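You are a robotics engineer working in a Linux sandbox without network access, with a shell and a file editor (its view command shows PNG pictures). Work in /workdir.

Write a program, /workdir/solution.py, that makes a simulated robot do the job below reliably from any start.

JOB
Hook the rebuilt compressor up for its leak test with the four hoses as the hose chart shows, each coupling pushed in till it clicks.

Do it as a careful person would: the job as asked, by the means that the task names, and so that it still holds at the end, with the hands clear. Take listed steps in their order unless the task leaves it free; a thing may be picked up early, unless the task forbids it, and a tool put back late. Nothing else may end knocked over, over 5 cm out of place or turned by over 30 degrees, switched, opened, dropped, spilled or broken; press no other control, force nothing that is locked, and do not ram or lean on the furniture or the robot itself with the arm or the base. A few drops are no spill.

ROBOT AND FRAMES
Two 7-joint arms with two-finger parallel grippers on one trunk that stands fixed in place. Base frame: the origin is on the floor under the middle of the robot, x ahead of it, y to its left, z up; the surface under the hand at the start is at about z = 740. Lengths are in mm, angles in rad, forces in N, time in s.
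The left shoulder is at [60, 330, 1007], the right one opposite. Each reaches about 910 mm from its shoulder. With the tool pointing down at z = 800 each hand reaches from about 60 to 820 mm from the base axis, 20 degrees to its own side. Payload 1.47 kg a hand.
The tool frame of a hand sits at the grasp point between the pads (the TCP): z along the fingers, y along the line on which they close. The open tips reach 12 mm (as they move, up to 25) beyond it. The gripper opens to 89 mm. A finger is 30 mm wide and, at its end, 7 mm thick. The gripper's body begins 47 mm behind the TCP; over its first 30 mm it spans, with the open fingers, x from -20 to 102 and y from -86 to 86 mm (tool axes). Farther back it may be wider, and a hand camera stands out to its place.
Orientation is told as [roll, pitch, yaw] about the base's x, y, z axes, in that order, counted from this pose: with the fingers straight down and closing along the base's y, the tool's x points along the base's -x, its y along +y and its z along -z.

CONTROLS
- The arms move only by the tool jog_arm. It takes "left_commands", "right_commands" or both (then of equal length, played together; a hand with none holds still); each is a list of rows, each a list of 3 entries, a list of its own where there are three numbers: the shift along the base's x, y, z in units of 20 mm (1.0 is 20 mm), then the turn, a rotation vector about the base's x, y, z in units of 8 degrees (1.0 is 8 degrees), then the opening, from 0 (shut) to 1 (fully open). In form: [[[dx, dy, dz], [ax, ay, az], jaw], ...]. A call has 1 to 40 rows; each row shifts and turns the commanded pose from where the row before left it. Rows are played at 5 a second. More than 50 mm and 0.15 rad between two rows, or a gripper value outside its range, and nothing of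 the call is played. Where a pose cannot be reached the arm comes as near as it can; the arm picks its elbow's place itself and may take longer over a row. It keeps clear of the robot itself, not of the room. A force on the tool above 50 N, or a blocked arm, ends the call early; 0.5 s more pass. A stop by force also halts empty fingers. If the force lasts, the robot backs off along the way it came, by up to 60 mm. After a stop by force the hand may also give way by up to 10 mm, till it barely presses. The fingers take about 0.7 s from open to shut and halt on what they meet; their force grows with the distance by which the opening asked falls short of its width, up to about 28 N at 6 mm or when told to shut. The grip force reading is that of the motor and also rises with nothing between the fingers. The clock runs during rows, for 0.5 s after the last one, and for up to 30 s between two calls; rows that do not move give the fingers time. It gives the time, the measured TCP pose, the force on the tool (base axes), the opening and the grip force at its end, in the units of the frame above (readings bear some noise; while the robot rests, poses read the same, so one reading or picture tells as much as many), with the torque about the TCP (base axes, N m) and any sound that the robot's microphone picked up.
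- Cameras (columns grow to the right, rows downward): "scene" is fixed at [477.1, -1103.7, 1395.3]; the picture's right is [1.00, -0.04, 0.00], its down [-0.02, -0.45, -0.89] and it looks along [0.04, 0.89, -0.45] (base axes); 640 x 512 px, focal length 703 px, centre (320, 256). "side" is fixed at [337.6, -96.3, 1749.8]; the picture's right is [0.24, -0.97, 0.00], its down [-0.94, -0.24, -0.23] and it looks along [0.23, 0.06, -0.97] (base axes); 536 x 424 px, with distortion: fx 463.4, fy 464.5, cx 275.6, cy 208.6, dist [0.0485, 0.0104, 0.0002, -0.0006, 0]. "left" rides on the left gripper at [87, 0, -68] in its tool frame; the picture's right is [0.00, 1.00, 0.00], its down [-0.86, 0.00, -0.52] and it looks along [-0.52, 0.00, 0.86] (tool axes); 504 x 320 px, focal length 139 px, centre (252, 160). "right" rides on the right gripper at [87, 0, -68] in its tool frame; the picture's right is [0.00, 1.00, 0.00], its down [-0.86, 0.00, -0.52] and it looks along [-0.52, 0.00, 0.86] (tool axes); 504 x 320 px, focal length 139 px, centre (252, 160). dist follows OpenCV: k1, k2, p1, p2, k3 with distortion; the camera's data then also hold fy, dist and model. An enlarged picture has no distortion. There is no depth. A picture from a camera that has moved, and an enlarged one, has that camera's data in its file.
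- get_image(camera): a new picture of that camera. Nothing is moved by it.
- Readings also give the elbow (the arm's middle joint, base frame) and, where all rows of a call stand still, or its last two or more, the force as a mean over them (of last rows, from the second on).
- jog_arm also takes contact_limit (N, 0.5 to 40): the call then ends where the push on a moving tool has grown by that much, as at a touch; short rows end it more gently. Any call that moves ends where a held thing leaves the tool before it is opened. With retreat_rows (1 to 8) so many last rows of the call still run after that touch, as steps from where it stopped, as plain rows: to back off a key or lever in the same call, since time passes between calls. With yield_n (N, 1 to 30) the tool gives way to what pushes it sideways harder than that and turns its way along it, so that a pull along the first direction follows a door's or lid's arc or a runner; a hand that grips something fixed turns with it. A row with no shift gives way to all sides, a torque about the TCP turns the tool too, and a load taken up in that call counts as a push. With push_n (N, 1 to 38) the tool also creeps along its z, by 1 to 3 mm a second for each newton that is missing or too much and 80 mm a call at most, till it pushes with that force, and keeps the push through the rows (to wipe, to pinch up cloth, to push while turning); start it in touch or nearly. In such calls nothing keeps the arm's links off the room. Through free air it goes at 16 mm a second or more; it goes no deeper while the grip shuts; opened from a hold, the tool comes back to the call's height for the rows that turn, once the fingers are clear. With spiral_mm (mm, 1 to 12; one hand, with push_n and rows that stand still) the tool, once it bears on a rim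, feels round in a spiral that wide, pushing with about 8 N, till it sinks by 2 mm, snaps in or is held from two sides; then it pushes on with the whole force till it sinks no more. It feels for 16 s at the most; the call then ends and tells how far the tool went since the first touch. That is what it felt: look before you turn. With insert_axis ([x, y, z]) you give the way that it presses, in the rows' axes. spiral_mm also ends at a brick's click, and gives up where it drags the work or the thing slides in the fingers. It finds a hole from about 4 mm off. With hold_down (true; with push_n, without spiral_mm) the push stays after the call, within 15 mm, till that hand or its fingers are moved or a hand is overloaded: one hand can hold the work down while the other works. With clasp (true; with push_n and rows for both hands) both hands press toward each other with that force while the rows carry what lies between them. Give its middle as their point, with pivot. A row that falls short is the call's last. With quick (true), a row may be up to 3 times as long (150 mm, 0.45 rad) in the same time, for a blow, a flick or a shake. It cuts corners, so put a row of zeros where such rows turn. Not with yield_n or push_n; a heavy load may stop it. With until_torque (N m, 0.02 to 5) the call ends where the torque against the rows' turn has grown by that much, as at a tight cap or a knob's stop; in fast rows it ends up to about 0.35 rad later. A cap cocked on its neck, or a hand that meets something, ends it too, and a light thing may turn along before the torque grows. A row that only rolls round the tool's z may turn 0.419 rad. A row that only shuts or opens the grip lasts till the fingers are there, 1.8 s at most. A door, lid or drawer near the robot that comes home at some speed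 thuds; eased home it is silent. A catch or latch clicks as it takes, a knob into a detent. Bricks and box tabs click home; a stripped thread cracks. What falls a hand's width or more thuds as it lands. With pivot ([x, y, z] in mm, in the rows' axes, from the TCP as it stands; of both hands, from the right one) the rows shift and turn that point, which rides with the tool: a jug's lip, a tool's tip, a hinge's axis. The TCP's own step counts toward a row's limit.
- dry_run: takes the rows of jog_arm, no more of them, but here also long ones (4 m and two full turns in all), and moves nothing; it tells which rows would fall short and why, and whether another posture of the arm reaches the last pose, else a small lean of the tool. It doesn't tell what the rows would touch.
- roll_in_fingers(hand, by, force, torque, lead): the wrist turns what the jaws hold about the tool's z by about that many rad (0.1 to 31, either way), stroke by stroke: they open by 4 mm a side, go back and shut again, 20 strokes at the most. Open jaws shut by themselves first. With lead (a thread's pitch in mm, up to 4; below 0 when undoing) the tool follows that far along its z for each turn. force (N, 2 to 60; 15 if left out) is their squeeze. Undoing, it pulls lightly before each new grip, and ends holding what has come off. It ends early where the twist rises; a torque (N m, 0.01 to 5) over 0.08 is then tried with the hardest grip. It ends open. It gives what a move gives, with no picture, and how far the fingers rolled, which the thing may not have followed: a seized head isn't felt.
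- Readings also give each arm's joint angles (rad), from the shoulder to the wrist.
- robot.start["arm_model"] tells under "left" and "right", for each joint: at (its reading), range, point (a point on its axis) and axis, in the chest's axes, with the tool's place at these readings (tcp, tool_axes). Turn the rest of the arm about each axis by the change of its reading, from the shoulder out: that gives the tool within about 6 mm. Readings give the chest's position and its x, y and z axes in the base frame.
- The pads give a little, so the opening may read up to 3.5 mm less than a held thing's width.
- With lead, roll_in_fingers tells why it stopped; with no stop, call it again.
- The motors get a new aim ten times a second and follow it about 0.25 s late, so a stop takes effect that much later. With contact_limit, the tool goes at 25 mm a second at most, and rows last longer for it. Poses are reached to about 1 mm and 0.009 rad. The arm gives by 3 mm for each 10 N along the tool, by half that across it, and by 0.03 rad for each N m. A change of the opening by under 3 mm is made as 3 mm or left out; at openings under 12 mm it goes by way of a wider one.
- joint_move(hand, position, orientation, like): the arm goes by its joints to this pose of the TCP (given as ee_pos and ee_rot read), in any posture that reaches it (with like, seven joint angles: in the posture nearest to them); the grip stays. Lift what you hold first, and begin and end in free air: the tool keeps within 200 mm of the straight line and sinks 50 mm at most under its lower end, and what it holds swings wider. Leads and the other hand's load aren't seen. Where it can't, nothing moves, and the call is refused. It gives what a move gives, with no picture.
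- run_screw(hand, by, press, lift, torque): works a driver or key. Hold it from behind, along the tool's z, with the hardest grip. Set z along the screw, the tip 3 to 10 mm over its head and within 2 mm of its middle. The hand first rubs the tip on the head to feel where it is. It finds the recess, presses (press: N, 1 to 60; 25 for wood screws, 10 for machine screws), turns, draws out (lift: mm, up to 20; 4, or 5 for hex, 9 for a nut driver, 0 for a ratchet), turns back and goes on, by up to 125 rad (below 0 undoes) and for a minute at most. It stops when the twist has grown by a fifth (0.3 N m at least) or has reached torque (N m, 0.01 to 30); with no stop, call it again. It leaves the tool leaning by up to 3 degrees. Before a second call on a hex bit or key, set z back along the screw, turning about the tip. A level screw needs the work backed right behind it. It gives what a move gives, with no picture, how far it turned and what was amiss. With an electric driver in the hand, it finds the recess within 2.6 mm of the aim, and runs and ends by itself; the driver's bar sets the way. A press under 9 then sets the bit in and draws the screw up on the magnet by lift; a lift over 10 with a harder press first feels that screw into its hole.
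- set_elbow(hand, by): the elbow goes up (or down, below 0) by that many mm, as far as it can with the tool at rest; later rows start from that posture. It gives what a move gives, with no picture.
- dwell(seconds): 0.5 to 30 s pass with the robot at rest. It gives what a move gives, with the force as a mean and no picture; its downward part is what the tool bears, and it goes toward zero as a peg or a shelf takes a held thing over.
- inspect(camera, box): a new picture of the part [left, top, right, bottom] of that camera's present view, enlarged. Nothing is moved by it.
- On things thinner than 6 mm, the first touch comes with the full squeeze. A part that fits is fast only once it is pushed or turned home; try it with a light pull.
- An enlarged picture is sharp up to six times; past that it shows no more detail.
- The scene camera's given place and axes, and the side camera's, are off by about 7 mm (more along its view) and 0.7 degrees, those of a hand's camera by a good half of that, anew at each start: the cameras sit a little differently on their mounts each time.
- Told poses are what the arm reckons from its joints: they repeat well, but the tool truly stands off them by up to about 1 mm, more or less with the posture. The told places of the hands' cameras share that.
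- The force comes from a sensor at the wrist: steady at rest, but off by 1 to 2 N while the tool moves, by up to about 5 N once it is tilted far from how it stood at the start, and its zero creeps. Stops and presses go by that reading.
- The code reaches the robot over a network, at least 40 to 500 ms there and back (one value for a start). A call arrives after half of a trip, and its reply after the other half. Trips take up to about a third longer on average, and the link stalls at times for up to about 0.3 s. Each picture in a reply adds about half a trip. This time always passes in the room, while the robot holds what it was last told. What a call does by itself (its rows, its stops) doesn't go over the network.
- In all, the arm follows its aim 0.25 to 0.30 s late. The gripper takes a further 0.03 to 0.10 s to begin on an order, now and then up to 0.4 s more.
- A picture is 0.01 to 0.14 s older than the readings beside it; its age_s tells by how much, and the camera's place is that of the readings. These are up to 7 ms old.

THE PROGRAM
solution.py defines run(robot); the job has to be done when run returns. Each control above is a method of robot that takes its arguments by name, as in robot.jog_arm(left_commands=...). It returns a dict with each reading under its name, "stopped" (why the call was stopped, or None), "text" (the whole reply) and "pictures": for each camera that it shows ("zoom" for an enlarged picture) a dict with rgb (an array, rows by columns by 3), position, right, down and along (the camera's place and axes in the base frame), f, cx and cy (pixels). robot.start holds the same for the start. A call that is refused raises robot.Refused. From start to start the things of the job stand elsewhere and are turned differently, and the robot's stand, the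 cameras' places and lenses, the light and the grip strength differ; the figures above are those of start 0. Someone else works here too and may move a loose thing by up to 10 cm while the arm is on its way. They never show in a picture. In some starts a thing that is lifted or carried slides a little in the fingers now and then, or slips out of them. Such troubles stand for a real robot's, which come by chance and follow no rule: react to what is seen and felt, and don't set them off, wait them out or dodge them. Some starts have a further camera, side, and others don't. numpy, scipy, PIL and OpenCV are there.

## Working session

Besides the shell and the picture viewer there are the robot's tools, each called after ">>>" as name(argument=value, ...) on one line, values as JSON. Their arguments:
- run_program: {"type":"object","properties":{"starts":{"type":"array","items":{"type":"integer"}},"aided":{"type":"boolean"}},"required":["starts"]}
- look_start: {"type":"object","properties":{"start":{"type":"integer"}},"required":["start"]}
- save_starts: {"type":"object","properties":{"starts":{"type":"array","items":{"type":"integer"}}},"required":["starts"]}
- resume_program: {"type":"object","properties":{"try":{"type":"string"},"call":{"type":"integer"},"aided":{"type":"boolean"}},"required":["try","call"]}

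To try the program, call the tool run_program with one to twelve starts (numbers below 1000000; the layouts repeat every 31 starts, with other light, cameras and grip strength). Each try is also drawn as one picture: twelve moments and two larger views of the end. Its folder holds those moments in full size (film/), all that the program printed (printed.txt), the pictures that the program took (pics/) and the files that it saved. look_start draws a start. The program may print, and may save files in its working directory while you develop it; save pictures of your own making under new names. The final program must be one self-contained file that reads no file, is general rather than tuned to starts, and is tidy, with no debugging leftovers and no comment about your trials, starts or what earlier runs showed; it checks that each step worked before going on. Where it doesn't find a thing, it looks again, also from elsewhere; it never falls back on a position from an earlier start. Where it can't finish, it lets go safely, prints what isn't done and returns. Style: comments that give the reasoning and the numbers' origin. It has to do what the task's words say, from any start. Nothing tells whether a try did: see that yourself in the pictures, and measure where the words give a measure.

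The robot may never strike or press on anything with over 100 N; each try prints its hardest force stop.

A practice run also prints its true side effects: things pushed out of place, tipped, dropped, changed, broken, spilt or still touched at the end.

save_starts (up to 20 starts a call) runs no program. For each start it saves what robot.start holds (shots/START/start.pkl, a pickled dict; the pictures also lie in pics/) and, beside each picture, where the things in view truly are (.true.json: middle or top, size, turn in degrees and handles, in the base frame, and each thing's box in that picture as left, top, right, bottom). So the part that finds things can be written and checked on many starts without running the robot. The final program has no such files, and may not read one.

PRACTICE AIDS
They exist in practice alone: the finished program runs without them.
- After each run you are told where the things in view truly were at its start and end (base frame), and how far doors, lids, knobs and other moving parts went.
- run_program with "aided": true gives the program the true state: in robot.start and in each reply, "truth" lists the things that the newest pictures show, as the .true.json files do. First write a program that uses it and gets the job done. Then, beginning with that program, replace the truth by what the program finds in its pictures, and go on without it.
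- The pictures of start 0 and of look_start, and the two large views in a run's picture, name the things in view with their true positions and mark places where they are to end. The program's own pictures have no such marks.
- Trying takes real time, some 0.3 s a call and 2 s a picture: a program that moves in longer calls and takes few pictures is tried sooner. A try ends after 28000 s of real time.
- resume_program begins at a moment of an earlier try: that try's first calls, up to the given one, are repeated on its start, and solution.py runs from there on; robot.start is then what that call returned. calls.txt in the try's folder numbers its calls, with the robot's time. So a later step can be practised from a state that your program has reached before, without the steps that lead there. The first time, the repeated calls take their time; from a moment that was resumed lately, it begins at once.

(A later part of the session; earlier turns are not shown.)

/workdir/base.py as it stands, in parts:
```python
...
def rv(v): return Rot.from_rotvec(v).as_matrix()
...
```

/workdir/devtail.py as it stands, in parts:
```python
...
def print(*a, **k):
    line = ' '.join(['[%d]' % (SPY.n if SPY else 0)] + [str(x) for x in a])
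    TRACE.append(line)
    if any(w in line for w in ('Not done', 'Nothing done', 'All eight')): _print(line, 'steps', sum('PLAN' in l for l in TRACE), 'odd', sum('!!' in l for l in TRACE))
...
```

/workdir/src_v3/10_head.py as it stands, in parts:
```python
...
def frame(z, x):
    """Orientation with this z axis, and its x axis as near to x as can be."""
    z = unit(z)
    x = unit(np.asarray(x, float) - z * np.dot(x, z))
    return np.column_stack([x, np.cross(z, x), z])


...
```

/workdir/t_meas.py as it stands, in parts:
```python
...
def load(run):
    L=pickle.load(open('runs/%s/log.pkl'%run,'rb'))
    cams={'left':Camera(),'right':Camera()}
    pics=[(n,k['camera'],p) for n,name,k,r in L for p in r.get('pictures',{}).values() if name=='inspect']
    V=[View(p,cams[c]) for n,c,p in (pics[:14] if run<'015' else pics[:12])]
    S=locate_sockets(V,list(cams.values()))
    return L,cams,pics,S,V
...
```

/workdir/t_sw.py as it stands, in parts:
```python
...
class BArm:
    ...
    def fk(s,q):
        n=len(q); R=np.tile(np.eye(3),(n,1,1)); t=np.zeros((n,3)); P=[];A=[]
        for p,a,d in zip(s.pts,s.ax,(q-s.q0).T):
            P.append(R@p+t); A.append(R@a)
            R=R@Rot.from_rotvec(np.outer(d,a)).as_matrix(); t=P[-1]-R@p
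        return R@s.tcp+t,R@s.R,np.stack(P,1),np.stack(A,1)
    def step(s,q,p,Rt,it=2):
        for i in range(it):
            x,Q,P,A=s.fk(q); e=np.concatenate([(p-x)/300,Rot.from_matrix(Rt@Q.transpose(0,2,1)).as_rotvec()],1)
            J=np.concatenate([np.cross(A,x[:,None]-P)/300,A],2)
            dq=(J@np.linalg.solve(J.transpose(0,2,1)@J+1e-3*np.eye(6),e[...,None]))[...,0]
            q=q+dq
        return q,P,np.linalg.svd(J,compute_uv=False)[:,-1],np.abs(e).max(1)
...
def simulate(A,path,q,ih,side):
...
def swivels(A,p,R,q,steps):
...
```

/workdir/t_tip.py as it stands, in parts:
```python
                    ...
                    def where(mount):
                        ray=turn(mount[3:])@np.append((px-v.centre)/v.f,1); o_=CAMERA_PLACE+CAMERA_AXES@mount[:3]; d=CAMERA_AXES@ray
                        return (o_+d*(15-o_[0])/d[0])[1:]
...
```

```bash
cd /workdir && cat > t_sw2.py <<'E'
from t_sw import *
st=pickle.load(open('shots/0/start.pkl','rb')); A={h:BArm(st,h) for h in('left','right')}
PL=pickle.load(open('plans.pkl','rb'))
pl=[p for p in PL if p['h']=='left'][0]
Q=swivels(A['left'],*pl['path'][0],pl['q0'],8)[6::2]
print(Q, A['left'].fk(Q)[2][:,3].round())
Ms=[]
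for pl in PL:
    a=A[pl['h']]; q=a.step(Q.copy(),*pl['path'][0],10)[0]
    Ms.append(simulate(a,pl['path'],q,pl['ih'],1 if pl['h']=='left' else -1))
pickle.dump((Q,Ms),open('sw.pkl','wb'))
E
time python3 t_sw2.py; cat > t_sw3.py <<'E'
from t_sw import *
Q,Ms=pickle.load(open('sw.pkl','rb')); PL=pickle.load(open('plans.pkl','rb'))
g=lambda k:np.array([m[k] for m in Ms])
for k in('lim','sv','inw','q4','low','W'):
    print(k); print(np.percentile(g(k),[2,10,50] if k!='q4' else [98,90,50],axis=0))
ok=(g('lim')>0.1)&(g('inw')>120)&(g('W')>835)&(g('sv')>0.04)&(g('low')>880)
print('ok share',ok.mean(0),'any',ok.any(1).mean())
for i in np.where(~ok.any(1))[0]:
    p=PL[i]; print(p['run'],p['h'][0],p['sock'],p['path'][5][0].round(),p['path'][5][1][:,0],'lim',g('lim')[i],'W',g('W')[i].round(),'inw',g('inw')[i].round())
E
python3 t_sw3.py | cut -c1-260
```

```text
[[-1.53 -1.11  0.7   2.4   1.06  1.47 -1.07]
 [-1.05 -0.84  0.52  2.45  0.74  1.12 -0.83]
 [-0.54 -0.72  0.18  2.49  0.37  0.93 -0.54]
 [-0.06 -0.72 -0.2   2.5  -0.02  0.88 -0.23]
 [ 0.41 -0.85 -0.53  2.48 -0.44  0.95  0.11]
 [ 0.85 -1.11 -0.74  2.44 -0.84  1.21  0.42]
 [ 1.27 -1.47 -0.74  2.39 -1.15  1.63  0.65]
 [ 1.7  -1.8  -0.56  2.36 -1.39  2.11  0.78]
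 [ 2.19 -2.   -0.25  2.35 -1.62  2.57  0.81]] [[  84.   84. 1172.]
 [ -11.  154. 1236.]
 [ -67.  242. 1262.]
 [ -96.  332. 1261.]
 [-103.  430. 1235.]
 [ -76.  537. 1173.]
 [   7.  615. 1076.]
 [ 126.  619.  984.]
 [ 236.  558.  933.]]
lim
[[-1.65 -2.73 -2.93 -2.86 -2.79 -0.69 -1.01 -2.6  -2.8 ]
 [-0.88 -0.72 -0.66 -0.95 -0.48 -0.65 -0.71 -2.43 -2.63]
 [-0.13 -0.28  0.14  0.14  0.14  0.01 -0.09 -0.37 -0.74]]
sv
[[0.02 0.01 0.01 0.01 0.01 0.02 0.05 0.03 0.02]
 [0.06 0.02 0.03 0.03 0.02 0.06 0.09 0.05 0.04]
 [0.15 0.07 0.1  0.09 0.07 0.18 0.26 0.24 0.19]]
inw
[[ 32.27  32.32  32.68  32.34  32.35  32.6   33.81  78.28  42.08]
 [ 32.55  32.53  42.23  32.64  32.77  50.34 258.08 127.95  68.58]
 [ 36.23 111.84 220.18 215.37 185.54 297.34 384.6  353.12 266.82]]
q4
[[3.04 3.08 3.16 3.17 3.11 3.05 3.05 3.06 3.11]
 [2.83 2.9  2.95 2.95 2.99 2.94 2.98 3.   3.  ]
 [2.67 2.69 2.74 2.76 2.75 2.76 2.79 2.8  2.83]]
low
[[ 713.34  769.39  952.36  940.4   892.43  834.32  717.13  712.61  710.75]
 [ 725.71  807.8  1024.46  973.59  956.01  887.45  764.56  713.61  711.87]
 [ 970.75 1079.16 1164.31 1136.39 1140.95 1060.23  937.57  837.43  741.77]]
W
[[805.94 805.24 806.34 806.15 805.11 805.94 813.25 806.25 805.48]
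 [808.8  807.21 813.52 811.95 808.22 817.22 823.59 810.26 806.53]
 [853.83 864.71 936.73 867.82 824.82 898.36 886.73 859.61 840.21]]
ok share [0.   0.02 0.22 0.24 0.09 0.19 0.17 0.09 0.  ] any 0.700507614213198
6_10 l N2 [586. 359. 777.] [ 0.37 -0.77  0.53] lim [-0.56 -0.97 -2.88 -0.2   0.04 -0.26 -0.82 -2.5  -2.86] W [939. 947. 953. 839. 820. 864. 832. 814. 807.] inw [ 83. 159. 212. 336. 335. 507. 363. 103.  36.]
6_10 r D [ 387. -324.  774.] [0.77 0.6  0.22] lim [-0.16  0.07  0.   -0.03 -0.01  0.04  0.08 -0.26 -0.76] W [838. 888. 817. 806. 809. 907. 862. 828. 812.] inw [ 38.  44. 209. 274. 273. 358. 593. 550. 431.]
6_10 l INLET [482. 385. 773.] [ 0.45 -0.88  0.14] lim [-0.15 -0.57 -0.36 -1.11  0.16 -0.05 -0.46 -2.41 -1.69] W [928. 944. 952. 952. 824. 867. 829. 809. 806.] inw [ 87. 159. 247. 261. 403. 541. 515. 138. 223.]
6_10 r S [ 595. -382.  777.] [0.31 0.89 0.32] lim [-0.05 -2.95 -0.46  0.27 -0.36  0.08 -0.36 -2.5  -1.61] W [927. 940. 952. 823. 820. 865. 832. 811. 807.] inw [ 86. 159. 248. 336. 286. 541. 535. 106. 219.]
6_11 l N2 [610. 369. 781.] [ 0.28 -0.82  0.49] lim [-0.63 -0.92 -2.99 -0.38  0.03 -0.25 -0.79 -2.53 -2.74] W [944. 944. 951. 850. 818. 866. 832. 813. 808.] inw [ 86. 160. 248. 337. 333. 517. 368.  94.  48.]
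6_11 l INLET [421. 324. 773.] [ 0.91 -0.42  0.  ] lim [-0.01 -0.15 -0.37  0.23  0.17  0.05 -0.03 -0.31 -2.43] W [867. 926. 949. 813. 806. 931. 875. 837. 810.] inw [ 33.  99. 242. 198. 309. 354. 564. 549. 128.]
6_12 l N2 [607. 412. 776.] [ 0.34 -0.76  0.55] lim [-0.44 -0.59 -0.53 -0.15 -0.01 -0.38 -2.58 -2.96 -2.73] W [935. 947. 871. 841. 827. 849. 818. 813. 806.] inw [ 81. 156. 245. 335. 406. 494.  82.  33.  49.]
6_12 l INLET [467. 425. 772.] [ 0.45 -0.88  0.14] lim [-0.04 -0.41 -0.18 -0.88  0.2  -0.03 -0.6  -2.32 -1.66] W [937. 949. 953. 950. 825. 849. 817. 812. 807.] inw [ 88. 160. 248. 255. 376. 542. 481. 156. 230.]
6_13 r D [ 498. -368.  776.] [0.47 0.85 0.24] lim [ 0.06 -0.63 -0.63  0.11  0.17  0.09 -0.3  -2.5  -2.41] W [894. 941. 952. 828. 821. 872. 836. 811. 807.] inw [ 49. 154. 243. 256. 360. 540. 551. 104. 136.]
6_13 l N2 [562. 400. 777.] [ 0.41 -0.76  0.5 ] lim [-0.48 -0.58 -2.93 -0.18  0.04 -0.28 -2.6  -2.87 -2.6 ] W [942. 947. 952. 844. 819. 855. 820. 809. 806.] inw [ 85. 158. 247. 336. 352. 525.  77.  36.  76.]
6_13 l INLET [456. 416. 772.] [ 0.48 -0.86  0.13] lim [-0.04 -0.4  -0.2  -1.03  0.2  -0.03 -0.57 -2.29 -1.65] W [934. 949. 952. 947. 824. 850. 817. 806. 806.] inw [ 87. 159. 247. 235. 379. 542. 488. 193. 233.]
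6_14 l INLET [439. 303. 773.] [ 0.56 -0.82  0.13] lim [-0.03 -0.32 -0.58  0.06 -0.67  0.07 -0.11 -0.78 -2.56] W [884. 937. 951. 833. 943. 903. 858. 824. 808.] inw [ 34. 111. 245. 315. 227. 539. 572. 399.  87.]
6_14 r S [ 534. -301.  769.] [ 0.15  0.93 -0.33] lim [ 0.09 -0.57 -0.22 -0.51  0.21  0.18  0.09 -0.52 -1.51] W [909. 945. 953. 953. 825. 811. 849. 819. 814.] inw [ 70. 158. 246. 289. 224. 223. 515. 502. 218.]
6_2 l N2 [501. 418. 769.] [ 0.13 -0.95 -0.27] lim [-0.29 -0.63 -0.35 -0.88 -0.17 -0.16 -0.48 -2.45 -2.56] W [931. 941. 950. 952. 856. 875. 835. 813. 808.] inw [ 87. 159. 246. 279. 234. 539. 502. 121.  88.]
6_3 l N2 [542. 455. 776.] [ 0.41 -0.83  0.37] lim [-0.09 -0.54 -0.47 -1.56  0.08 -0.22 -1.   -2.69 -1.75] W [850. 945. 952. 951. 821. 852. 819. 813. 806.] inw [ 90. 163. 250. 227. 379. 542. 347.  57. 217.]
6_3 l HIGH [550. 418. 768.] [-0.35 -0.9  -0.26] lim [-0.9  -0.01 -0.33 -2.77 -1.13 -0.05 -0.49 -1.02 -2.79] W [939. 817. 837. 949. 810. 890. 859. 837. 816.] inw [ 36. 160. 248. 156. 151. 424. 354. 293.  42.]
6_4 l INLET [454. 416. 773.] [ 0.53 -0.84  0.14] lim [-0.04 -0.42 -0.19 -1.02  0.2  -0.03 -0.52 -2.29 -1.66] W [932. 949. 953. 948. 825. 853. 819. 807. 807.] inw [ 87. 159. 246. 235. 376. 541. 496. 194. 228.]
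6_4 l N2 [457. 303. 769.] [ 0.38 -0.89 -0.27] lim [-0.14 -0.72 -2.97  0.3   0.23 -0.31 -0.14 -0.48 -2.57] W [880. 949. 952. 808. 806. 950. 880. 843. 818.] inw [ 33. 155. 237. 192. 236. 184. 530. 463.  82.]
6_4 r S [ 596. -330.  779.] [0.25 0.9  0.35] lim [-0.09 -0.74 -0.85 -0.15 -0.26  0.1  -0.32 -2.58 -1.57] W [918. 938. 951. 851. 820. 875. 840. 814. 809.] inw [ 78. 157. 246. 335. 181. 540. 517.  81. 226.]
6_4 r D [ 591. -408.  775.] [0.32 0.93 0.19] lim [-0.06  0.04 -0.36 -1.2   0.25  0.08 -0.32 -2.5  -2.42] W [925. 845. 950. 952. 820. 868. 834. 811. 807.] inw [ 85. 158. 246. 255. 335. 541. 544. 105. 134.]
6_4 r VAC [661.  63. 824.] [0.29 0.11 0.95] lim [-0.17 -0.23  0.22  0.28  0.35 -0.52 -0.03 -0.05 -0.46] W [819. 842. 822. 826. 848. 947. 913. 887. 865.] inw [ 36.  32.  95.  33.  32.  71. 301. 319. 278.]
6_5 l N2 [608. 448. 775.] [ 0.48 -0.72  0.51] lim [-0.26 -0.52 -0.81 -0.05 -0.55 -0.17 -0.7  -2.43 -2.5 ] W [939. 948. 953. 849. 817. 853. 823. 806. 807.] inw [ 88. 162. 249. 336. 236. 540. 433. 127. 105.]
6_5 l INLET [479. 450. 771.] [ 0.62 -0.77  0.15] lim [ 0.08 -0.37 -0.09  0.13  0.19  0.05 -0.46 -1.51 -1.57] W [918. 951. 952. 842. 878. 845. 817. 812. 807.] inw [ 65. 155. 244. 215. 339. 540. 507. 243. 217.]
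6_7 l INLET [509. 473. 773.] [ 0.46 -0.88  0.12] lim [-0.77 -0.43 -0.07 -0.3   0.17  0.02 -0.53 -1.61 -1.43] W [941. 950. 954. 950. 825. 843. 816. 814. 808.] inw [ 89. 161. 248. 287. 301. 541. 493. 203. 267.]
6_7 l N2 [662. 466. 775.] [ 0.32 -0.79  0.52] lim [-2.97 -0.53 -0.68 -0.11 -0.48 -0.27 -0.96 -2.41 -1.64] W [947. 945. 951. 853. 814. 843. 816. 805. 807.] inw [ 89. 163. 250. 337. 250. 538. 341. 135. 210.]
6_8 l N2 [645. 459. 777.] [ 0.37 -0.76  0.54] lim [-2.94 -0.49 -0.78 -0.13 -0.48 -0.24 -0.91 -2.42 -2.43] W [945. 946. 951. 852. 815. 845. 817. 805. 807.] inw [ 88. 162. 249. 336. 243. 541. 362. 133. 129.]
6_8 l HIGH [585. 266. 768.] [ 0.06 -0.96 -0.27] lim [-0.15 -0.61 -0.29  0.21  0.2   0.08  0.01 -0.37 -0.65] W [854. 916. 857. 804. 811. 923. 892. 864. 846.] inw [ 32.  33.  33.  71. 153. 335. 412. 373. 318.]
6_8 l INLET [539. 486. 772.] [ 0.4  -0.9   0.14] lim [-0.65 -0.5  -0.1  -0.25  0.25  0.   -0.53 -1.61 -1.44] W [942. 946. 952. 949. 822. 840. 813. 812. 805.] inw [ 91. 163. 250. 297. 160. 542. 491. 203. 263.]
6_9 l N2 [530. 228. 768.] [ 0.11 -0.96 -0.26] lim [-0.11 -0.66  0.22  0.31  0.25 -0.12 -0.06 -0.37 -1.1 ] W [875. 945. 946. 811. 805. 937. 889. 854. 827.] inw [ 33. 106. 225. 123. 217. 215. 481. 451. 303.]
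6_9 l INLET [409. 329. 771.] [ 0.61 -0.78  0.11] lim [-0.06 -0.24 -0.4   0.14  0.17 -0.01 -0.21 -2.43 -1.73] W [894. 943. 952. 830. 822. 887. 843. 812. 807.] inw [ 40. 155. 244. 329. 350. 541. 563. 128. 210.]
6_9 r D [ 535. -217.  768.] [ 0.33  0.9  -0.27] lim [ 0.09 -0.1  -0.22 -0.77  0.21  0.17  0.09 -0.27 -0.94] W [894. 943. 951. 951. 819. 807. 864. 827. 808.] inw [ 51. 133. 245. 278. 197. 267. 446. 437. 322.]
6_9 r S [ 608. -388.  777.] [0.25 0.91 0.32] lim [-0.13 -2.93 -0.43 -1.8   0.26  0.05 -0.43 -1.42 -1.62] W [934. 945. 950. 949. 818. 859. 827. 810. 804.] inw [ 86. 159. 247. 229. 304. 541. 519. 236. 219.]
7_0 r S [ 564. -189.  767.] [ 0.09  0.96 -0.28] lim [ 0.07  0.12 -0.38 -0.97  0.27 -0.68  0.08 -0.33 -1.03] W [892. 840. 951. 952. 822. 826. 868. 833. 811.] inw [ 46. 131. 246. 255. 189. 143. 448. 446. 279.]
7_1 r GAS [589. -89. 781.] [0.31 0.69 0.65] lim [-0.28 -0.72 -2.72 -1.02 -0.78 -0.02 -0.2  -0.66 -0.92] W [859. 859. 943. 920. 829. 911. 878. 855. 844.] inw [ 33. 156. 114.  33. 131. 302. 307. 258. 232.]
7_1 r S [ 579. -381.  777.] [0.32 0.9  0.3 ] lim [-0.02 -2.96 -0.47  0.12  0.27  0.09 -0.36 -2.5  -1.61] W [924. 940. 953. 841. 822. 866. 833. 812. 808.] inw [ 85. 158. 247. 336. 328. 541. 537. 106. 218.]
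7_1 r D [ 451. -387.  775.] [0.64 0.73 0.24] lim [ 0.1  -0.34  0.   -0.01  0.05  0.09 -0.18 -0.9  -2.33] W [882. 949. 836. 820. 820. 869. 831. 808. 807.] inw [ 39. 142. 240. 332. 326. 539. 563. 353. 170.]
7_1 l INLET [450. 360. 774.] [ 0.6  -0.79  0.16] lim [-0.02 -0.68 -0.4   0.03  0.08 -0.01 -0.16 -0.85 -2.39] W [880. 941. 953. 824. 808. 887. 845. 817. 810.] inw [ 33. 143. 241. 327. 266. 540. 568. 396. 144.]
7_15 r GAS [ 583. -106.  777.] [0.42 0.71 0.57] lim [ 0.04 -0.35 -0.13  0.23  0.46 -0.11  0.05 -0.34 -0.66] W [821. 878. 829. 822. 936. 919. 896. 872. 856.] inw [ 33.  32. 124.  35. 189. 279. 330. 290. 254.]
7_15 r S [ 599. -380.  779.] [0.21 0.91 0.35] lim [-2.94 -0.55 -0.48 -0.03 -0.5   0.06 -0.49 -2.49 -1.57] W [951. 945. 952. 852. 820. 858. 826. 809. 806.] inw [ 87. 160. 248. 337. 259. 542. 503. 110. 236.]
7_15 l GAS [656.  78. 820.] [ 0.25 -0.09  0.96] lim [-0.02 -0.13  0.29 -0.02  0.26 -0.39 -0.02 -0.34 -0.65] W [824. 874. 807. 822. 829. 951. 901. 869. 843.] inw [ 45.  33. 161. 260.  40.  93. 463. 429. 339.]
7_16 l N2 [546. 301. 767.] [-0.05 -0.96 -0.28] lim [-0.28  0.09 -0.13 -0.61 -1.47 -0.09 -0.24 -0.93 -2.4 ] W [922. 814. 852. 952. 951. 895. 849. 820. 812.] inw [ 73. 159. 247. 284. 214. 473. 540. 368. 140.]
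7_16 l GAS [566.  20. 773.] [0.49 0.53 0.69] lim [-1.04 -0.44  0.27  0.26  0.04 -0.44 -0.06  0.07 -0.11] W [806. 809. 828. 860. 913. 953. 941. 918. 892.] inw [ 42.  35.  67.  34.  33. 199. 236. 414. 360.]
7_17 r D [ 507. -427.  776.] [0.47 0.86 0.21] lim [ 0.07 -0.36 -0.38 -1.28  0.21  0.09 -0.43 -1.38 -1.63] W [919. 950. 952. 937. 821. 852. 821. 808. 806.] inw [ 82. 156. 244. 174. 356. 540. 520. 256. 212.]
7_17 l INLET [454. 383. 768.] [-0.01 -0.97 -0.25] lim [-0.17 -0.59 -0.41 -0.03  0.14 -0.05 -0.45 -2.45 -2.39] W [925. 943. 952. 850. 823. 870. 832. 810. 806.] inw [ 85. 157. 245. 318. 258. 539. 515. 121. 143.]
7_18 r S [ 588. -382.  776.] [0.33 0.89 0.31] lim [-0.05 -0.28 -0.45 -1.57  0.26  0.06 -0.37 -2.62 -1.64] W [925. 946. 951. 951. 819. 864. 831. 812. 805.] inw [ 86. 159. 247. 234. 338. 541. 533.  73. 212.]
7_18 l N2 [549. 319. 767.] [-0.03 -0.96 -0.27] lim [-0.34  0.34  0.   -2.94 -2.81  0.07 -0.25 -0.67 -2.62] W [909. 806. 820. 952. 952. 911. 868. 836. 817.] inw [ 39. 159. 247. 234. 182. 481. 523. 389.  71.]
7_18 r GAS [ 575. -106.  775.] [0.41 0.72 0.56] lim [ 0.   -0.35 -0.2   0.14  0.48 -0.1   0.05 -0.34 -0.66] W [821. 880. 833. 817. 938. 920. 897. 872. 856.] inw [ 33.  32. 135.  39. 189. 282. 332. 293. 256.]
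7_19 l INLET [403. 323. 775.] [ 0.67 -0.72  0.14] lim [-0.04 -0.21 -0.35  0.15  0.24 -0.   -0.13 -0.93 -1.76] W [887. 940. 952. 827. 818. 893. 847. 814. 807.] inw [ 36. 147. 243. 333. 176. 540. 573. 360. 198.]
7_19 r S [ 572. -398.  774.] [0.25 0.95 0.17] lim [-1.57 -0.15 -0.34 -0.77  0.27  0.09 -0.28 -2.47 -1.6 ] W [951. 938. 950. 952. 822. 872. 835. 811. 805.] inw [ 88. 150. 249. 292. 376. 541. 553. 115. 227.]
7_27 l GAS [647. -98. 782.] [0.01 1.   0.03] lim [-1.26 -0.56  0.35  0.31 -0.02 -0.75 -0.44 -0.31 -0.21] W [813. 806. 824. 873. 929. 952. 944. 930. 905.] inw [ 36.  34.  33.  33.  35. 157.  33. 295. 249.]
7_27 l N2 [544. 401. 778.] [ 0.46 -0.71  0.53] lim [-0.44 -0.64 -2.9  -0.09  0.02 -0.26 -2.63 -2.37 -2.77] W [938. 947. 952. 838. 824. 857. 823. 812. 807.] inw [ 85. 159. 205. 335. 393. 530.  68. 151.  45.]
7_27 l INLET [422. 390. 772.] [ 0.66 -0.74  0.14] lim [-0.04 -0.54 -0.04 -0.04  0.01 -0.04 -0.27 -0.98 -2.29] W [886. 944. 837. 823. 805. 868. 829. 808. 806.] inw [ 33. 137. 237. 322. 318. 539. 546. 348. 194.]
7_27 r S [ 635. -338.  776.] [0.14 0.93 0.34] lim [-0.28 -0.69 -0.79 -2.89 -0.23  0.07 -0.39 -2.6  -1.56] W [936. 939. 949. 952. 818. 871. 837. 812. 807.] inw [ 87. 160. 248. 228. 246. 541. 497.  79. 234.]
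7_29 r S [ 430. -357.  777.] [0.61 0.74 0.27] lim [ 0.02 -0.39 -0.09 -0.1  -0.05  0.01 -0.22 -1.01 -2.32] W [875. 949. 823. 808. 808. 867. 830. 811. 807.] inw [ 33. 140. 239. 271. 272. 539. 555. 331. 176.]
7_29 l INLET [482. 331. 772.] [ 0.5  -0.85  0.16] lim [-0.02  0.11 -0.64  0.08  0.16  0.03 -0.17 -0.76 -2.51] W [875. 807. 949. 824. 808. 896. 854. 823. 810.] inw [ 33. 149. 242. 324. 194. 536. 562. 399. 102.]
7_3 l HIGH [550. 419. 768.] [-0.36 -0.89 -0.27] lim [-0.89 -0.   -0.3  -2.76 -1.18 -0.05 -0.49 -0.96 -2.79] W [939. 816. 835. 950. 810. 890. 860. 838. 816.] inw [ 36. 160. 248. 155. 143. 424. 355. 293.  41.]
7_6 l N2 [604. 356. 774.] [ 0.38 -0.7   0.6 ] lim [-0.44 -1.34 -0.21  0.29  0.12 -0.24 -0.75 -2.52 -3.15] W [922. 935. 838. 805. 811. 867. 833. 813. 812.] inw [ 52. 154. 244. 193. 207. 525. 376.  98.  44.]
7_6 l INLET [474. 377. 771.] [ 0.49 -0.86  0.16] lim [-0.08 -0.58 -0.69  0.07 -1.1  -0.06 -0.42 -2.45 -2.47] W [900. 944. 952. 828. 941. 868. 832. 810. 807.] inw [ 46. 153. 244. 312. 201. 540. 524. 123. 116.]
7_6 r D [ 417. -358.  776.] [0.71 0.67 0.22] lim [ 0.08  0.05 -0.28 -0.04 -0.    0.05  0.07 -0.54 -2.31] W [861. 925. 953. 811. 808. 892. 847. 819. 813.] inw [ 33. 120. 233. 240. 307. 483. 595. 498. 178.]
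real	0m15.417s
user	0m14.610s
sys	0m0.075s
```

```bash
cd /workdir && cat > t_sw4.py <<'E'
from t_sw import *
import sys
st=pickle.load(open('shots/0/start.pkl','rb')); A={h:BArm(st,h) for h in('left','right')}
PL=pickle.load(open('plans.pkl','rb'))
UP=np.array([0,0,1.])
def pitched(d,yaw=0):
    p=np.radians(d); return rv(UP*yaw)@frame([np.sin(p),0,-np.cos(p)],[np.cos(p),0,np.sin(p)])
pl=[p for p in PL if p['h']=='left'][0]
Q=swivels(A['left'],*pl['path'][0],pl['q0'],4)
E=A['left'].fk(Q)[2][:,3]; Q=Q[(E[:,1]>280)&(E[:,1]<500)&(E[:,2]>1150)]; print(A['left'].fk(Q)[2][:,3,1].round())
def variant(pl,kind):
    path=list(pl['path']); ih=pl['ih']; side=1 if pl['h']=='left' else -1
    lifted,before,hover=path[ih-3],path[ih-2],path[ih-1]
    psi=lambda p:np.arctan2(p[1]-330*side,p[0]-60)
    if kind=='now': return path[:ih+2],ih
    pitch=np.degrees(np.arccos(-lifted[1][2,2]))
    if kind.startswith('plane'):
        k=float(kind[5:]); mid=(lifted[0]+before[0])/2
        new=[(mid,pitched(pitch,k*psi(mid))),(before[0],pitched(75,k*psi(before[0])))]
        return path[:ih-2]+new+path[ih-1:ih+2],ih+1
down=[p for p in PL if p['path'][p['ih']-3][1][2,2]<-0.9]
print(len(down))
for kind in ('now','plane1','plane0.5','plane0'):
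    Ms=[]
    for pl in down:
        a=A[pl['h']]; path,ih=variant(pl,kind); q=a.step(Q.copy(),*path[0],10)[0]
        Ms.append(simulate(a,path,q,ih,1 if pl['h']=='left' else -1))
    g=lambda k:np.array([m[k] for m in Ms])
    side=np.array([1 if p['h']=='left' else -1 for p in down])[:,None]
    print(kind,'inward',(g('E')[...,1]*side<120).mean(0),'flipped',(np.abs(g('q')[...,4])>1.6).mean(0),'lim',(g('lim')<0).mean(0),'sv',np.median(g('sv'),0))
E
python3 t_sw4.py
```

```text
[287. 309. 332. 355. 379. 404. 430. 456. 483.]
146
now inward [0.15 0.16 0.2  0.23 0.27 0.3  0.32 0.33 0.37] flipped [0.66 0.61 0.51 0.42 0.38 0.34 0.3  0.3  0.43] lim [0.31 0.28 0.23 0.21 0.21 0.21 0.23 0.23 0.27] sv [0.08 0.08 0.08 0.09 0.08 0.09 0.09 0.08 0.07]
plane1 inward [0.33 0.27 0.22 0.18 0.2  0.18 0.16 0.23 0.32] flipped [0.16 0.18 0.16 0.2  0.16 0.16 0.27 0.48 0.69] lim [0.18 0.18 0.21 0.22 0.23 0.28 0.4  0.55 0.69] sv [0.05 0.06 0.05 0.05 0.04 0.04 0.03 0.03 0.03]
plane0.5 inward [0.17 0.26 0.31 0.38 0.43 0.44 0.41 0.4  0.38] flipped [0.51 0.51 0.44 0.37 0.32 0.29 0.34 0.45 0.53] lim [0.05 0.1  0.12 0.13 0.14 0.21 0.24 0.3  0.36] sv [0.06 0.06 0.06 0.06 0.06 0.06 0.06 0.06 0.07]
plane0 inward [0.1  0.21 0.23 0.32 0.42 0.47 0.45 0.42 0.42] flipped [0.64 0.68 0.65 0.6  0.51 0.39 0.37 0.41 0.51] lim [0.07 0.12 0.18 0.16 0.23 0.25 0.27 0.32 0.38] sv [0.11 0.1  0.11 0.11 0.09 0.1  0.12 0.11 0.12]
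```

```bash
cd /workdir && wc -l src/*.py devtail.py && cat src/10_head.py && cat src/50_hand.py
```

```text
   72 src/10_head.py
  102 src/20_view.py
  108 src/30_sockets.py
   22 src/35_chart.py
  183 src/40_couplings.py
  168 src/50_hand.py
  145 src/55_grasps.py
  464 src/60_job.py
   50 devtail.py
 1314 total
"""Hook the compressor up for its leak test: four hoses, eight push-in couplings.

The hand cameras find the sockets (which also calibrates the cameras' mounts),
read the hose chart and find the couplings.  A hose is done one end at a time:
a hand takes the coupling from above, stands it upright, measures how it sits
in the fingers and pushes it down into its socket until it snaps.

Lengths are in mm, forces in N, angles in rad; the frame is the robot's base.
"""
import itertools
from collections import namedtuple

import cv2
import numpy as np
from scipy import ndimage
from scipy.optimize import least_squares
from scipy.spatial import ConvexHull
from scipy.spatial.transform import Rotation

UP = np.array([0.0, 0.0, 1.0])
BENCH = 740.0                      # height of the bench top, from the task

# Sockets as the chart lists them, left to right, with the height of their
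# mouths over the bench; the height tells which unit a socket belongs to.
SOCKETS = {"INLET": 104.0, "N2": 71.0, "GAS": 52.0, "VAC": 52.0,
           "LOW": 52.0, "HIGH": 52.0, "S": 150.0, "D": 150.0}
HOLE_RADIUS = 5.8                  # a socket's hole with its steel ring

# A coupling's parts as (from, to, radius) along its axis, which points to the
# nipple; 0 is the middle of the coloured body.  49 mm in all, 16 mm thick.
NIPPLE = (11.0, 23.5, 3.2)
BODY = (-11.0, 11.0, 8.2)
FERRULE = (-25.0, -11.0, 5.4)
HOSE_STUB = (-35.0, -25.0, 4.2)    # the hose runs straight for about this long
HOSE_BEYOND = (-60.0, -33.0, 6.5)  # where it may be bent either way

# The hoses' colours as (log red/green, log blue/green), measured in pictures.
COLOURS = {"yellow": (0.3, -1.7), "green": (-1.1, -0.7), "blue": (-0.8, 0.7), "red": (1.5, -0.1)}


# ---------------------------------------------------------------- geometry

def unit(v):
    return np.asarray(v, float) / np.linalg.norm(v)


def turn(vector):
    """Rotation matrix of a rotation vector."""
    return Rotation.from_rotvec(vector).as_matrix()


def turn_between(start, end):
    """Rotation vector (base axes) that takes one orientation to another."""
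    return Rotation.from_matrix(end @ start.T).as_rotvec()


def frame(z, x):
    """Orientation with this z axis, and its x axis as near to x as can be."""
    z = unit(z)
    x = unit(np.asarray(x, float) - z * np.dot(x, z))
    return np.column_stack([x, np.cross(z, x), z])


def across(axis):
    """Two unit vectors square to the axis and to each other."""
    return frame(axis, np.eye(3)[np.argmin(np.abs(axis))]).T[:2]


def ramp(value, low, high):
    """0 at low, 1 at high, straight between; low may be the greater."""
    return np.clip((value - low) / (high - low), 0.0, 1.0)


# ---------------------------------------------------------------- arms

Pose = namedtuple("Pose", "position axes")

TOOL_DOWN = np.diag([-1.0, 1.0, -1.0])       # the tool's axes at roll = pitch = yaw = 0
CAMERA_PLACE = np.array([87.0, 0.0, -68.0])  # in tool axes, from the task
CAMERA_AXES = frame([-0.516, 0.0, 0.856], [0.0, 1.0, 0.0])
PICTURE = np.array([504.0, 320.0])
FOCAL = 139.0
OPENING = 89.0
WORKING_GAP = 28.0                           # 6 mm of room on each side of a coupling's body
TOUCH = 15.0       # ends a move near things; a dragged hose and the sensor's drift stay under it
EASY_JOINTS = [-0.05, -0.49, -0.12, 2.22, -0.03, 1.23, -0.16]   # elbow up, wrist mid-range


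def pitched(degrees, yaw=0.0):
    """Tool axes with the camera on the far side, pitched up from straight down."""
    pitch = np.radians(degrees)
    return turn(UP * np.radians(yaw)) @ frame([np.sin(pitch), 0, -np.cos(pitch)],
                                              [np.cos(pitch), 0, np.sin(pitch)])


def camera_at(place, axes):
    """The tool's pose that puts its camera at this place."""
    return Pose(np.asarray(place, float) - axes @ CAMERA_PLACE, axes)


class Hand:
    """One arm with its gripper and its camera."""

    def __init__(self, robot, name):
        self.robot, self.name, self.camera = robot, name, Camera()
        self.side = 1 if name == "left" else -1
        self.home = Pose(np.array([430.0, 420.0 * self.side, 1080.0]), pitched(28))
        self.gap, self.wary = WORKING_GAP, False
        self.note(robot.start)

    def note(self, reply):
        def read(key):
            return np.array(reply[f"{self.name}_{key}"], float)

        self.pose = Pose(read("ee_pos"), Rotation.from_euler("xyz", read("ee_rot")).as_matrix() @ TOOL_DOWN)
        self.force, self.width = read("ft_force"), float(read("grip_width"))
        self.joints, self.elbow = read("joint angles"), read("elbow")
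        self.stopped, self.text = reply.get("stopped"), reply.get("text", "")

    def row(self, shift=np.zeros(3), spin=np.zeros(3)):
        return [(shift / 20).tolist(), (spin / np.radians(8)).tolist(), self.gap / OPENING]

    def rows(self, path, pace, swing):
        """Rows along the path, each of pace mm and swing rad at the most."""
        rows = []
        for start, end in zip([self.pose, *path], path):
            shift, spin = end.position - start.position, turn_between(start.axes, end.axes)
            count = int(max(np.linalg.norm(shift) / pace, np.linalg.norm(spin) / swing)) + 1
            rows += [self.row(shift / count, spin / count)] * count
        return rows

    def play(self, rows, **limits):
        for first in range(0, len(rows), 40):
            self.note(self.robot.jog_arm(**{f"{self.name}_commands": rows[first:first + 40]}, **limits))
            if self.stopped:
                break

    def move(self, *path, pace=40.0, **limits):
        """Go along the path; tells whether the tool got to its end.

        A hand that has met something feels its way until a move goes through.
        """
        if self.wary:
            limits.setdefault("contact_limit", TOUCH)
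        self.play(self.rows(path, pace, 0.13), **limits)
        self.wary = bool(self.stopped)
        return np.linalg.norm(self.pose.position - path[-1].position) < 5 and not self.stopped

    def shift(self, by, **options):
        return self.move(Pose(self.pose.position + by, self.pose.axes), **options)

    def reaches(self, *path):
        rows = self.rows(path, 400.0, 1.0)
        return "fall short" not in self.robot.dry_run(**{f"{self.name}_commands": rows})["text"]

    def set_gap(self, gap):
        self.gap = gap
        self.play([self.row()] * 2)

    def holds(self, part=None):
        """Whether the fingers are shut on this part of a coupling, or on anything at all.

        The pads give, so they read up to 3.5 mm less than what they hold.
        """
        return self.gap == 0 and (self.width > 1.5 if part is None else abs(self.width - 2 * part[2]) < 3)

    def unwind(self):
        """Go home in a posture that leaves every joint room to turn."""
        angles = Rotation.from_matrix(self.home.axes @ TOOL_DOWN).as_euler("xyz")
        try:
            self.note(self.robot.joint_move(hand=self.name, position=self.home.position.tolist(),
                                            orientation=angles.tolist(), like=EASY_JOINTS))
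        except self.robot.Refused:
            self.move(self.home)

    def wrist_bottom(self):
        """The height of the wrist housing's underside while the fingers close level."""
        return (self.pose.position + self.pose.axes @ [-76 * np.cos(self.joints[6]), 0, -247])[2] - 78

    def set_elbow(self, height):
        self.note(self.robot.set_elbow(hand=self.name, by=height - self.elbow[2]))

    def lift_wrist(self, height):
        """Swing the elbow till the wrist clears this height, or as nearly as it will.

        The wrist juts out on one side of the tool and swings round it with the
        elbow.  From a high elbow it hangs lowest, and is beside the tool by the
        time that the elbow is down at the shoulder.
        """
        if self.wrist_bottom() < height and self.joints[5] < 0 and self.elbow[2] > 985:
            self.set_elbow(975)
        for step in (-20, 20):
            gain = np.inf
            while gain > 1 and self.wrist_bottom() < height:
                elbow, before = self.elbow[2], self.wrist_bottom()
                self.set_elbow(elbow + step)
                gain = self.wrist_bottom() - before
                print("elbow %.0f -> %.0f wrist %.0f -> %.0f" % (elbow, self.elbow[2], before, self.wrist_bottom()), self.joints)  # dev
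                if gain < -1:
                    self.set_elbow(elbow)

    def settle(self):
        self.note(self.robot.dwell(seconds=0.5))

    def look(self, target, zoom):
        """An enlarged picture with the target as near to its middle as can be."""
        position, axes = self.pose
        local = ((target - position) @ axes - CAMERA_PLACE) @ CAMERA_AXES
        size = PICTURE / zoom
        corner = np.clip((PICTURE - size) / 2 + FOCAL * local[:2] / max(local[2], 1.0), 0, PICTURE - size)
        box = [int(round(edge)) for edge in (*corner, *(corner + size))]
        return View(self.robot.inspect(camera=self.name, box=box)["pictures"]["zoom"], self.camera)

    def look_from(self, pose, target, zoom, **limits):
        self.move(pose, **limits)
        self.settle()
        return self.look(target, zoom)

    def sight_fingertips(self):
        """Find the black fingers' ends against the bench, for the camera's calibration.

        Far things leave open whether a camera is shifted or turned; these near ones tell.
        """
        for inward in (90, 160, 0):
            self.move(Pose(self.home.position - [0, inward * self.side, 0], self.home.axes))
            self.settle()
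            # The middles of the fingers' edges on the camera's side, measured at the working gap.
            places = self.pose.position + np.array([[15.0, side * (self.width / 2 + 4.1), 23.7]
                                                    for side in (-1, 1)]) @ self.pose.axes.T
            view = self.look(places.mean(axis=0), 4.0)
            expected = view.project(places)[0]
            dark = ndimage.binary_opening(view.light < 0.45 * np.median(view.light), iterations=3)
            left = np.arange(view.size[0]) < expected[:, 0].mean()
            pixels = np.array([top_of_largest(dark & half) for half in (left, ~left)])
            print("tips", pixels - expected)  # dev
            if np.linalg.norm(np.diff(pixels - expected, axis=0)) < 25 and np.ptp(pixels[:, 1]) < 5:
                self.camera.fingertips = [(view, *pair) for pair in zip(places, pixels)]
                break
        self.move(self.home)
```

```bash
cd /workdir && cat src/55_grasps.py
```

```text
# ---------------------------------------------------------------- grips and rakes

Grip = namedtuple("Grip", "pose approach lean gap")   # lean: of the tool toward the hose
Rake = namedtuple("Rake", "pose pull")                # shut fingers set down, then drawn by pull

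FINGER_TIP = 24.5                                     # of nearly shut fingers, beyond the TCP
FINGER_CORNER = np.array([-15.0, 0.0, FINGER_TIP])    # on the nipple's side
FINGER_THICK = 7.0


def box_points(x, y, z):
    """Points at most 12 mm apart that fill a box."""
    lines = [np.linspace(low, high, int((high - low) / 12) + 2) for low, high in (x, y, z)]
    return np.stack(np.meshgrid(*lines), -1).reshape(-1, 3)


# The hand in tool axes, measured in pictures of it: the fingers' links, the
# body, the box at its back and the camera.
HAND_POINTS = np.concatenate([
    box_points((-10, 10), (-65, 65), (-70, -36)), box_points((-30, 30), (-50, 50), (-190, -50)),
    box_points((-53, -36), (-15, 15), (-122, -88)), box_points((36, 108), (-16, 16), (-125, -68))])
# The wrist's housing juts out 146 mm from the tool's axis, on a side that the arm picks.
WRIST_POINTS = np.column_stack([146 * RING, np.full(len(RING), -267.0)])

# What stands on the bench, as boxes (socket, x range, y range, height) from
# that socket's foot, measured in pictures: the gauge manifold with its rack of
# parts, the pump, the nitrogen tap, the panel and the compressor.
UNITS = (("INLET", (-200, 0), (170, 420), 60), ("INLET", (-175, 20), (120, 160), 47),
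         ("INLET", (-47, 17), (125, 155), 97),
         ("INLET", (-28, 190), (-46, 46), 10), ("INLET", (-27, 62), (-36, 36), 91),
         ("INLET", (62, 190), (-45, 45), 115), ("INLET", (-13, 13), (-13, 13), 104),
         ("N2", (-22, 22), (-22, 22), 6), ("N2", (-16, 85), (-16, 16), 71),
         ("GAS", (-30, 85), (-176, 26), 38), ("GAS", (-13, 13), (-163, 13), 52),
         ("GAS", (45, 85), (-176, 26), 95), ("S", (-20, 170), (-100, 52), 10),
         ("S", (-22, 170), (-84, 36), 135), ("S", (-13, 13), (-61, 13), 150))


def hand_points(pose, gap):
    """Points that fill the hand at this pose and opening, and a ring for the wrist."""
    half = gap / 2 + FINGER_THICK
    fingers = [box_points((-15, 15), (-half, half), (12, FINGER_TIP)),
               box_points((-15, 15), (-half - 4, half + 4), (-30, 10))]
    return pose.position + np.concatenate([*fingers, HAND_POINTS, WRIST_POINTS]) @ pose.axes.T


def lowest_of_wrist(pose):
    return (pose.position + WRIST_POINTS @ pose.axes.T)[:, 2].min()


def clearance(points, boxes):
    """How far the points keep from the boxes, at the least; below 0 inside of one."""
    return min((np.maximum(low - points, points - high).max(axis=1).min() for low, high in boxes),
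               default=np.inf)


def make_grip(coupling, approach, lean, gap, bench):
    """The grip of a coupling from this side, and how far past its axis the fingers reach.

    The camera is on the hose's side and the tool leans that way: once the
    coupling stands upright, the camera is on top and the wrist well over the
    bench.  The fingers stop 2 mm short of the body's end, to clear the socket.
    """
    axis = coupling.axis
    approach = frame(axis, approach)[:, 0]
    axes = frame(approach * np.cos(lean) + axis * np.sin(lean), -axis)
    position = coupling.centre + (BODY[1] - 2) * axis - axes @ FINGER_CORNER
    lowest = (position + FINGER_TIP * axes[:, 2])[2] - np.abs(axes[2, :2]) @ [15.0, gap / 2 + FINGER_THICK]
    depth = min(2.0, (lowest - bench - 0.5) / max(-approach[2], 0.05))
    return Grip(Pose(position + depth * approach, axes), approach, lean, gap), depth


def backed_off(pose, by):
    return Pose(pose.position - by * pose.axes[:, 2], pose.axes)


def shifted(pose, by):
    return Pose(pose.position + by, pose.axes)


def in_tool(coupling, pose):
    return coupling._replace(centre=(coupling.centre - pose.position) @ pose.axes,
                             axis=coupling.axis @ pose.axes)


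def in_base(held, pose):
    return held._replace(centre=pose.position + pose.axes @ held.centre, axis=pose.axes @ held.axis)


def upright(held, tip):
    """The tool's pose that stands a held coupling on its nipple at this place.

    The tool points away from the robot, and 11 degrees down at the least for the wrist's sake.
    """
    axes = pitched(90 - max(np.degrees(lean_of(held)), 11))
    return Pose(tip - axes @ (held.centre + NIPPLE[1] * held.axis), axes)


def hovering(held, mouth):
    """Upright over a socket, and so far beyond it that the coupling does not hide the hole.

    The more the tool leans, the more nearly its camera looks straight down.
    """
    return upright(held, mouth + [40 * max(lean_of(held), 0.2) - 2, 0, 27])


def crowding(grip, coupling, others, views, bench):
    """The share of the fingertips' room that other hoses and couplings take up."""
    side = np.arange(9.0, grip.gap / 2 + FINGER_THICK + 2.1, 2.0)
    grid = np.meshgrid(np.linspace(-16, 16, 9), np.concatenate([side, -side]), [24.0, 17.0, 10.0])
    points = grip.pose.position + np.stack(grid, -1).reshape(-1, 3) @ grip.pose.axes.T
    # A hose can only be where every view that shows the place has one; and
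    # higher than two lying hoses it would give way.
    taken, shown = points[:, 2] < bench + 16, np.zeros(len(points), bool)
    for view in views:
        pixels = view.project(points)[0]
        shows = view.shows(pixels)
        taken &= (sample(view.hoses(but=coupling.colour), pixels) > 0.5) | ~shows
        shown |= shows
    taken &= shown
    for other in others:           # their ferrules and nipples have no colour
        along = np.clip((points - other.centre) @ other.axis, FERRULE[0], NIPPLE[1])
        taken |= np.linalg.norm(points - other.centre - np.outer(along, other.axis), axis=1) < 5.5
    return taken.mean()


def lies_under(views, colour, other):
    """Whether the other hose cuts this one into pieces in any view."""
    for view in views:
        pieces, _ = ndimage.label(view.mask(colour) > 0.3, np.ones((3, 3)))
        touched = np.unique(pieces[ndimage.binary_dilation(view.mask(other) > 0.5, iterations=3)])
        boxes = ndimage.find_objects(pieces)
        span = (view.told_position[2] - BENCH) / view.f
        lengths = [span * max(s.stop - s.start for s in boxes[label - 1]) for label in touched if label]
        if sum(length > 35 for length in lengths) > 1:       # longer than a coupling's body
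            return True
    return False


def shows_hose(views, colour, line):
    """Whether a hose of this colour crosses the line of points in every view that shows it."""
    lines = [(view, view.project(line)[0]) for view in views]
    return all(sample(view.mask(colour), pixels).max() > 0.5
               for view, pixels in lines if view.shows(pixels).all())
```

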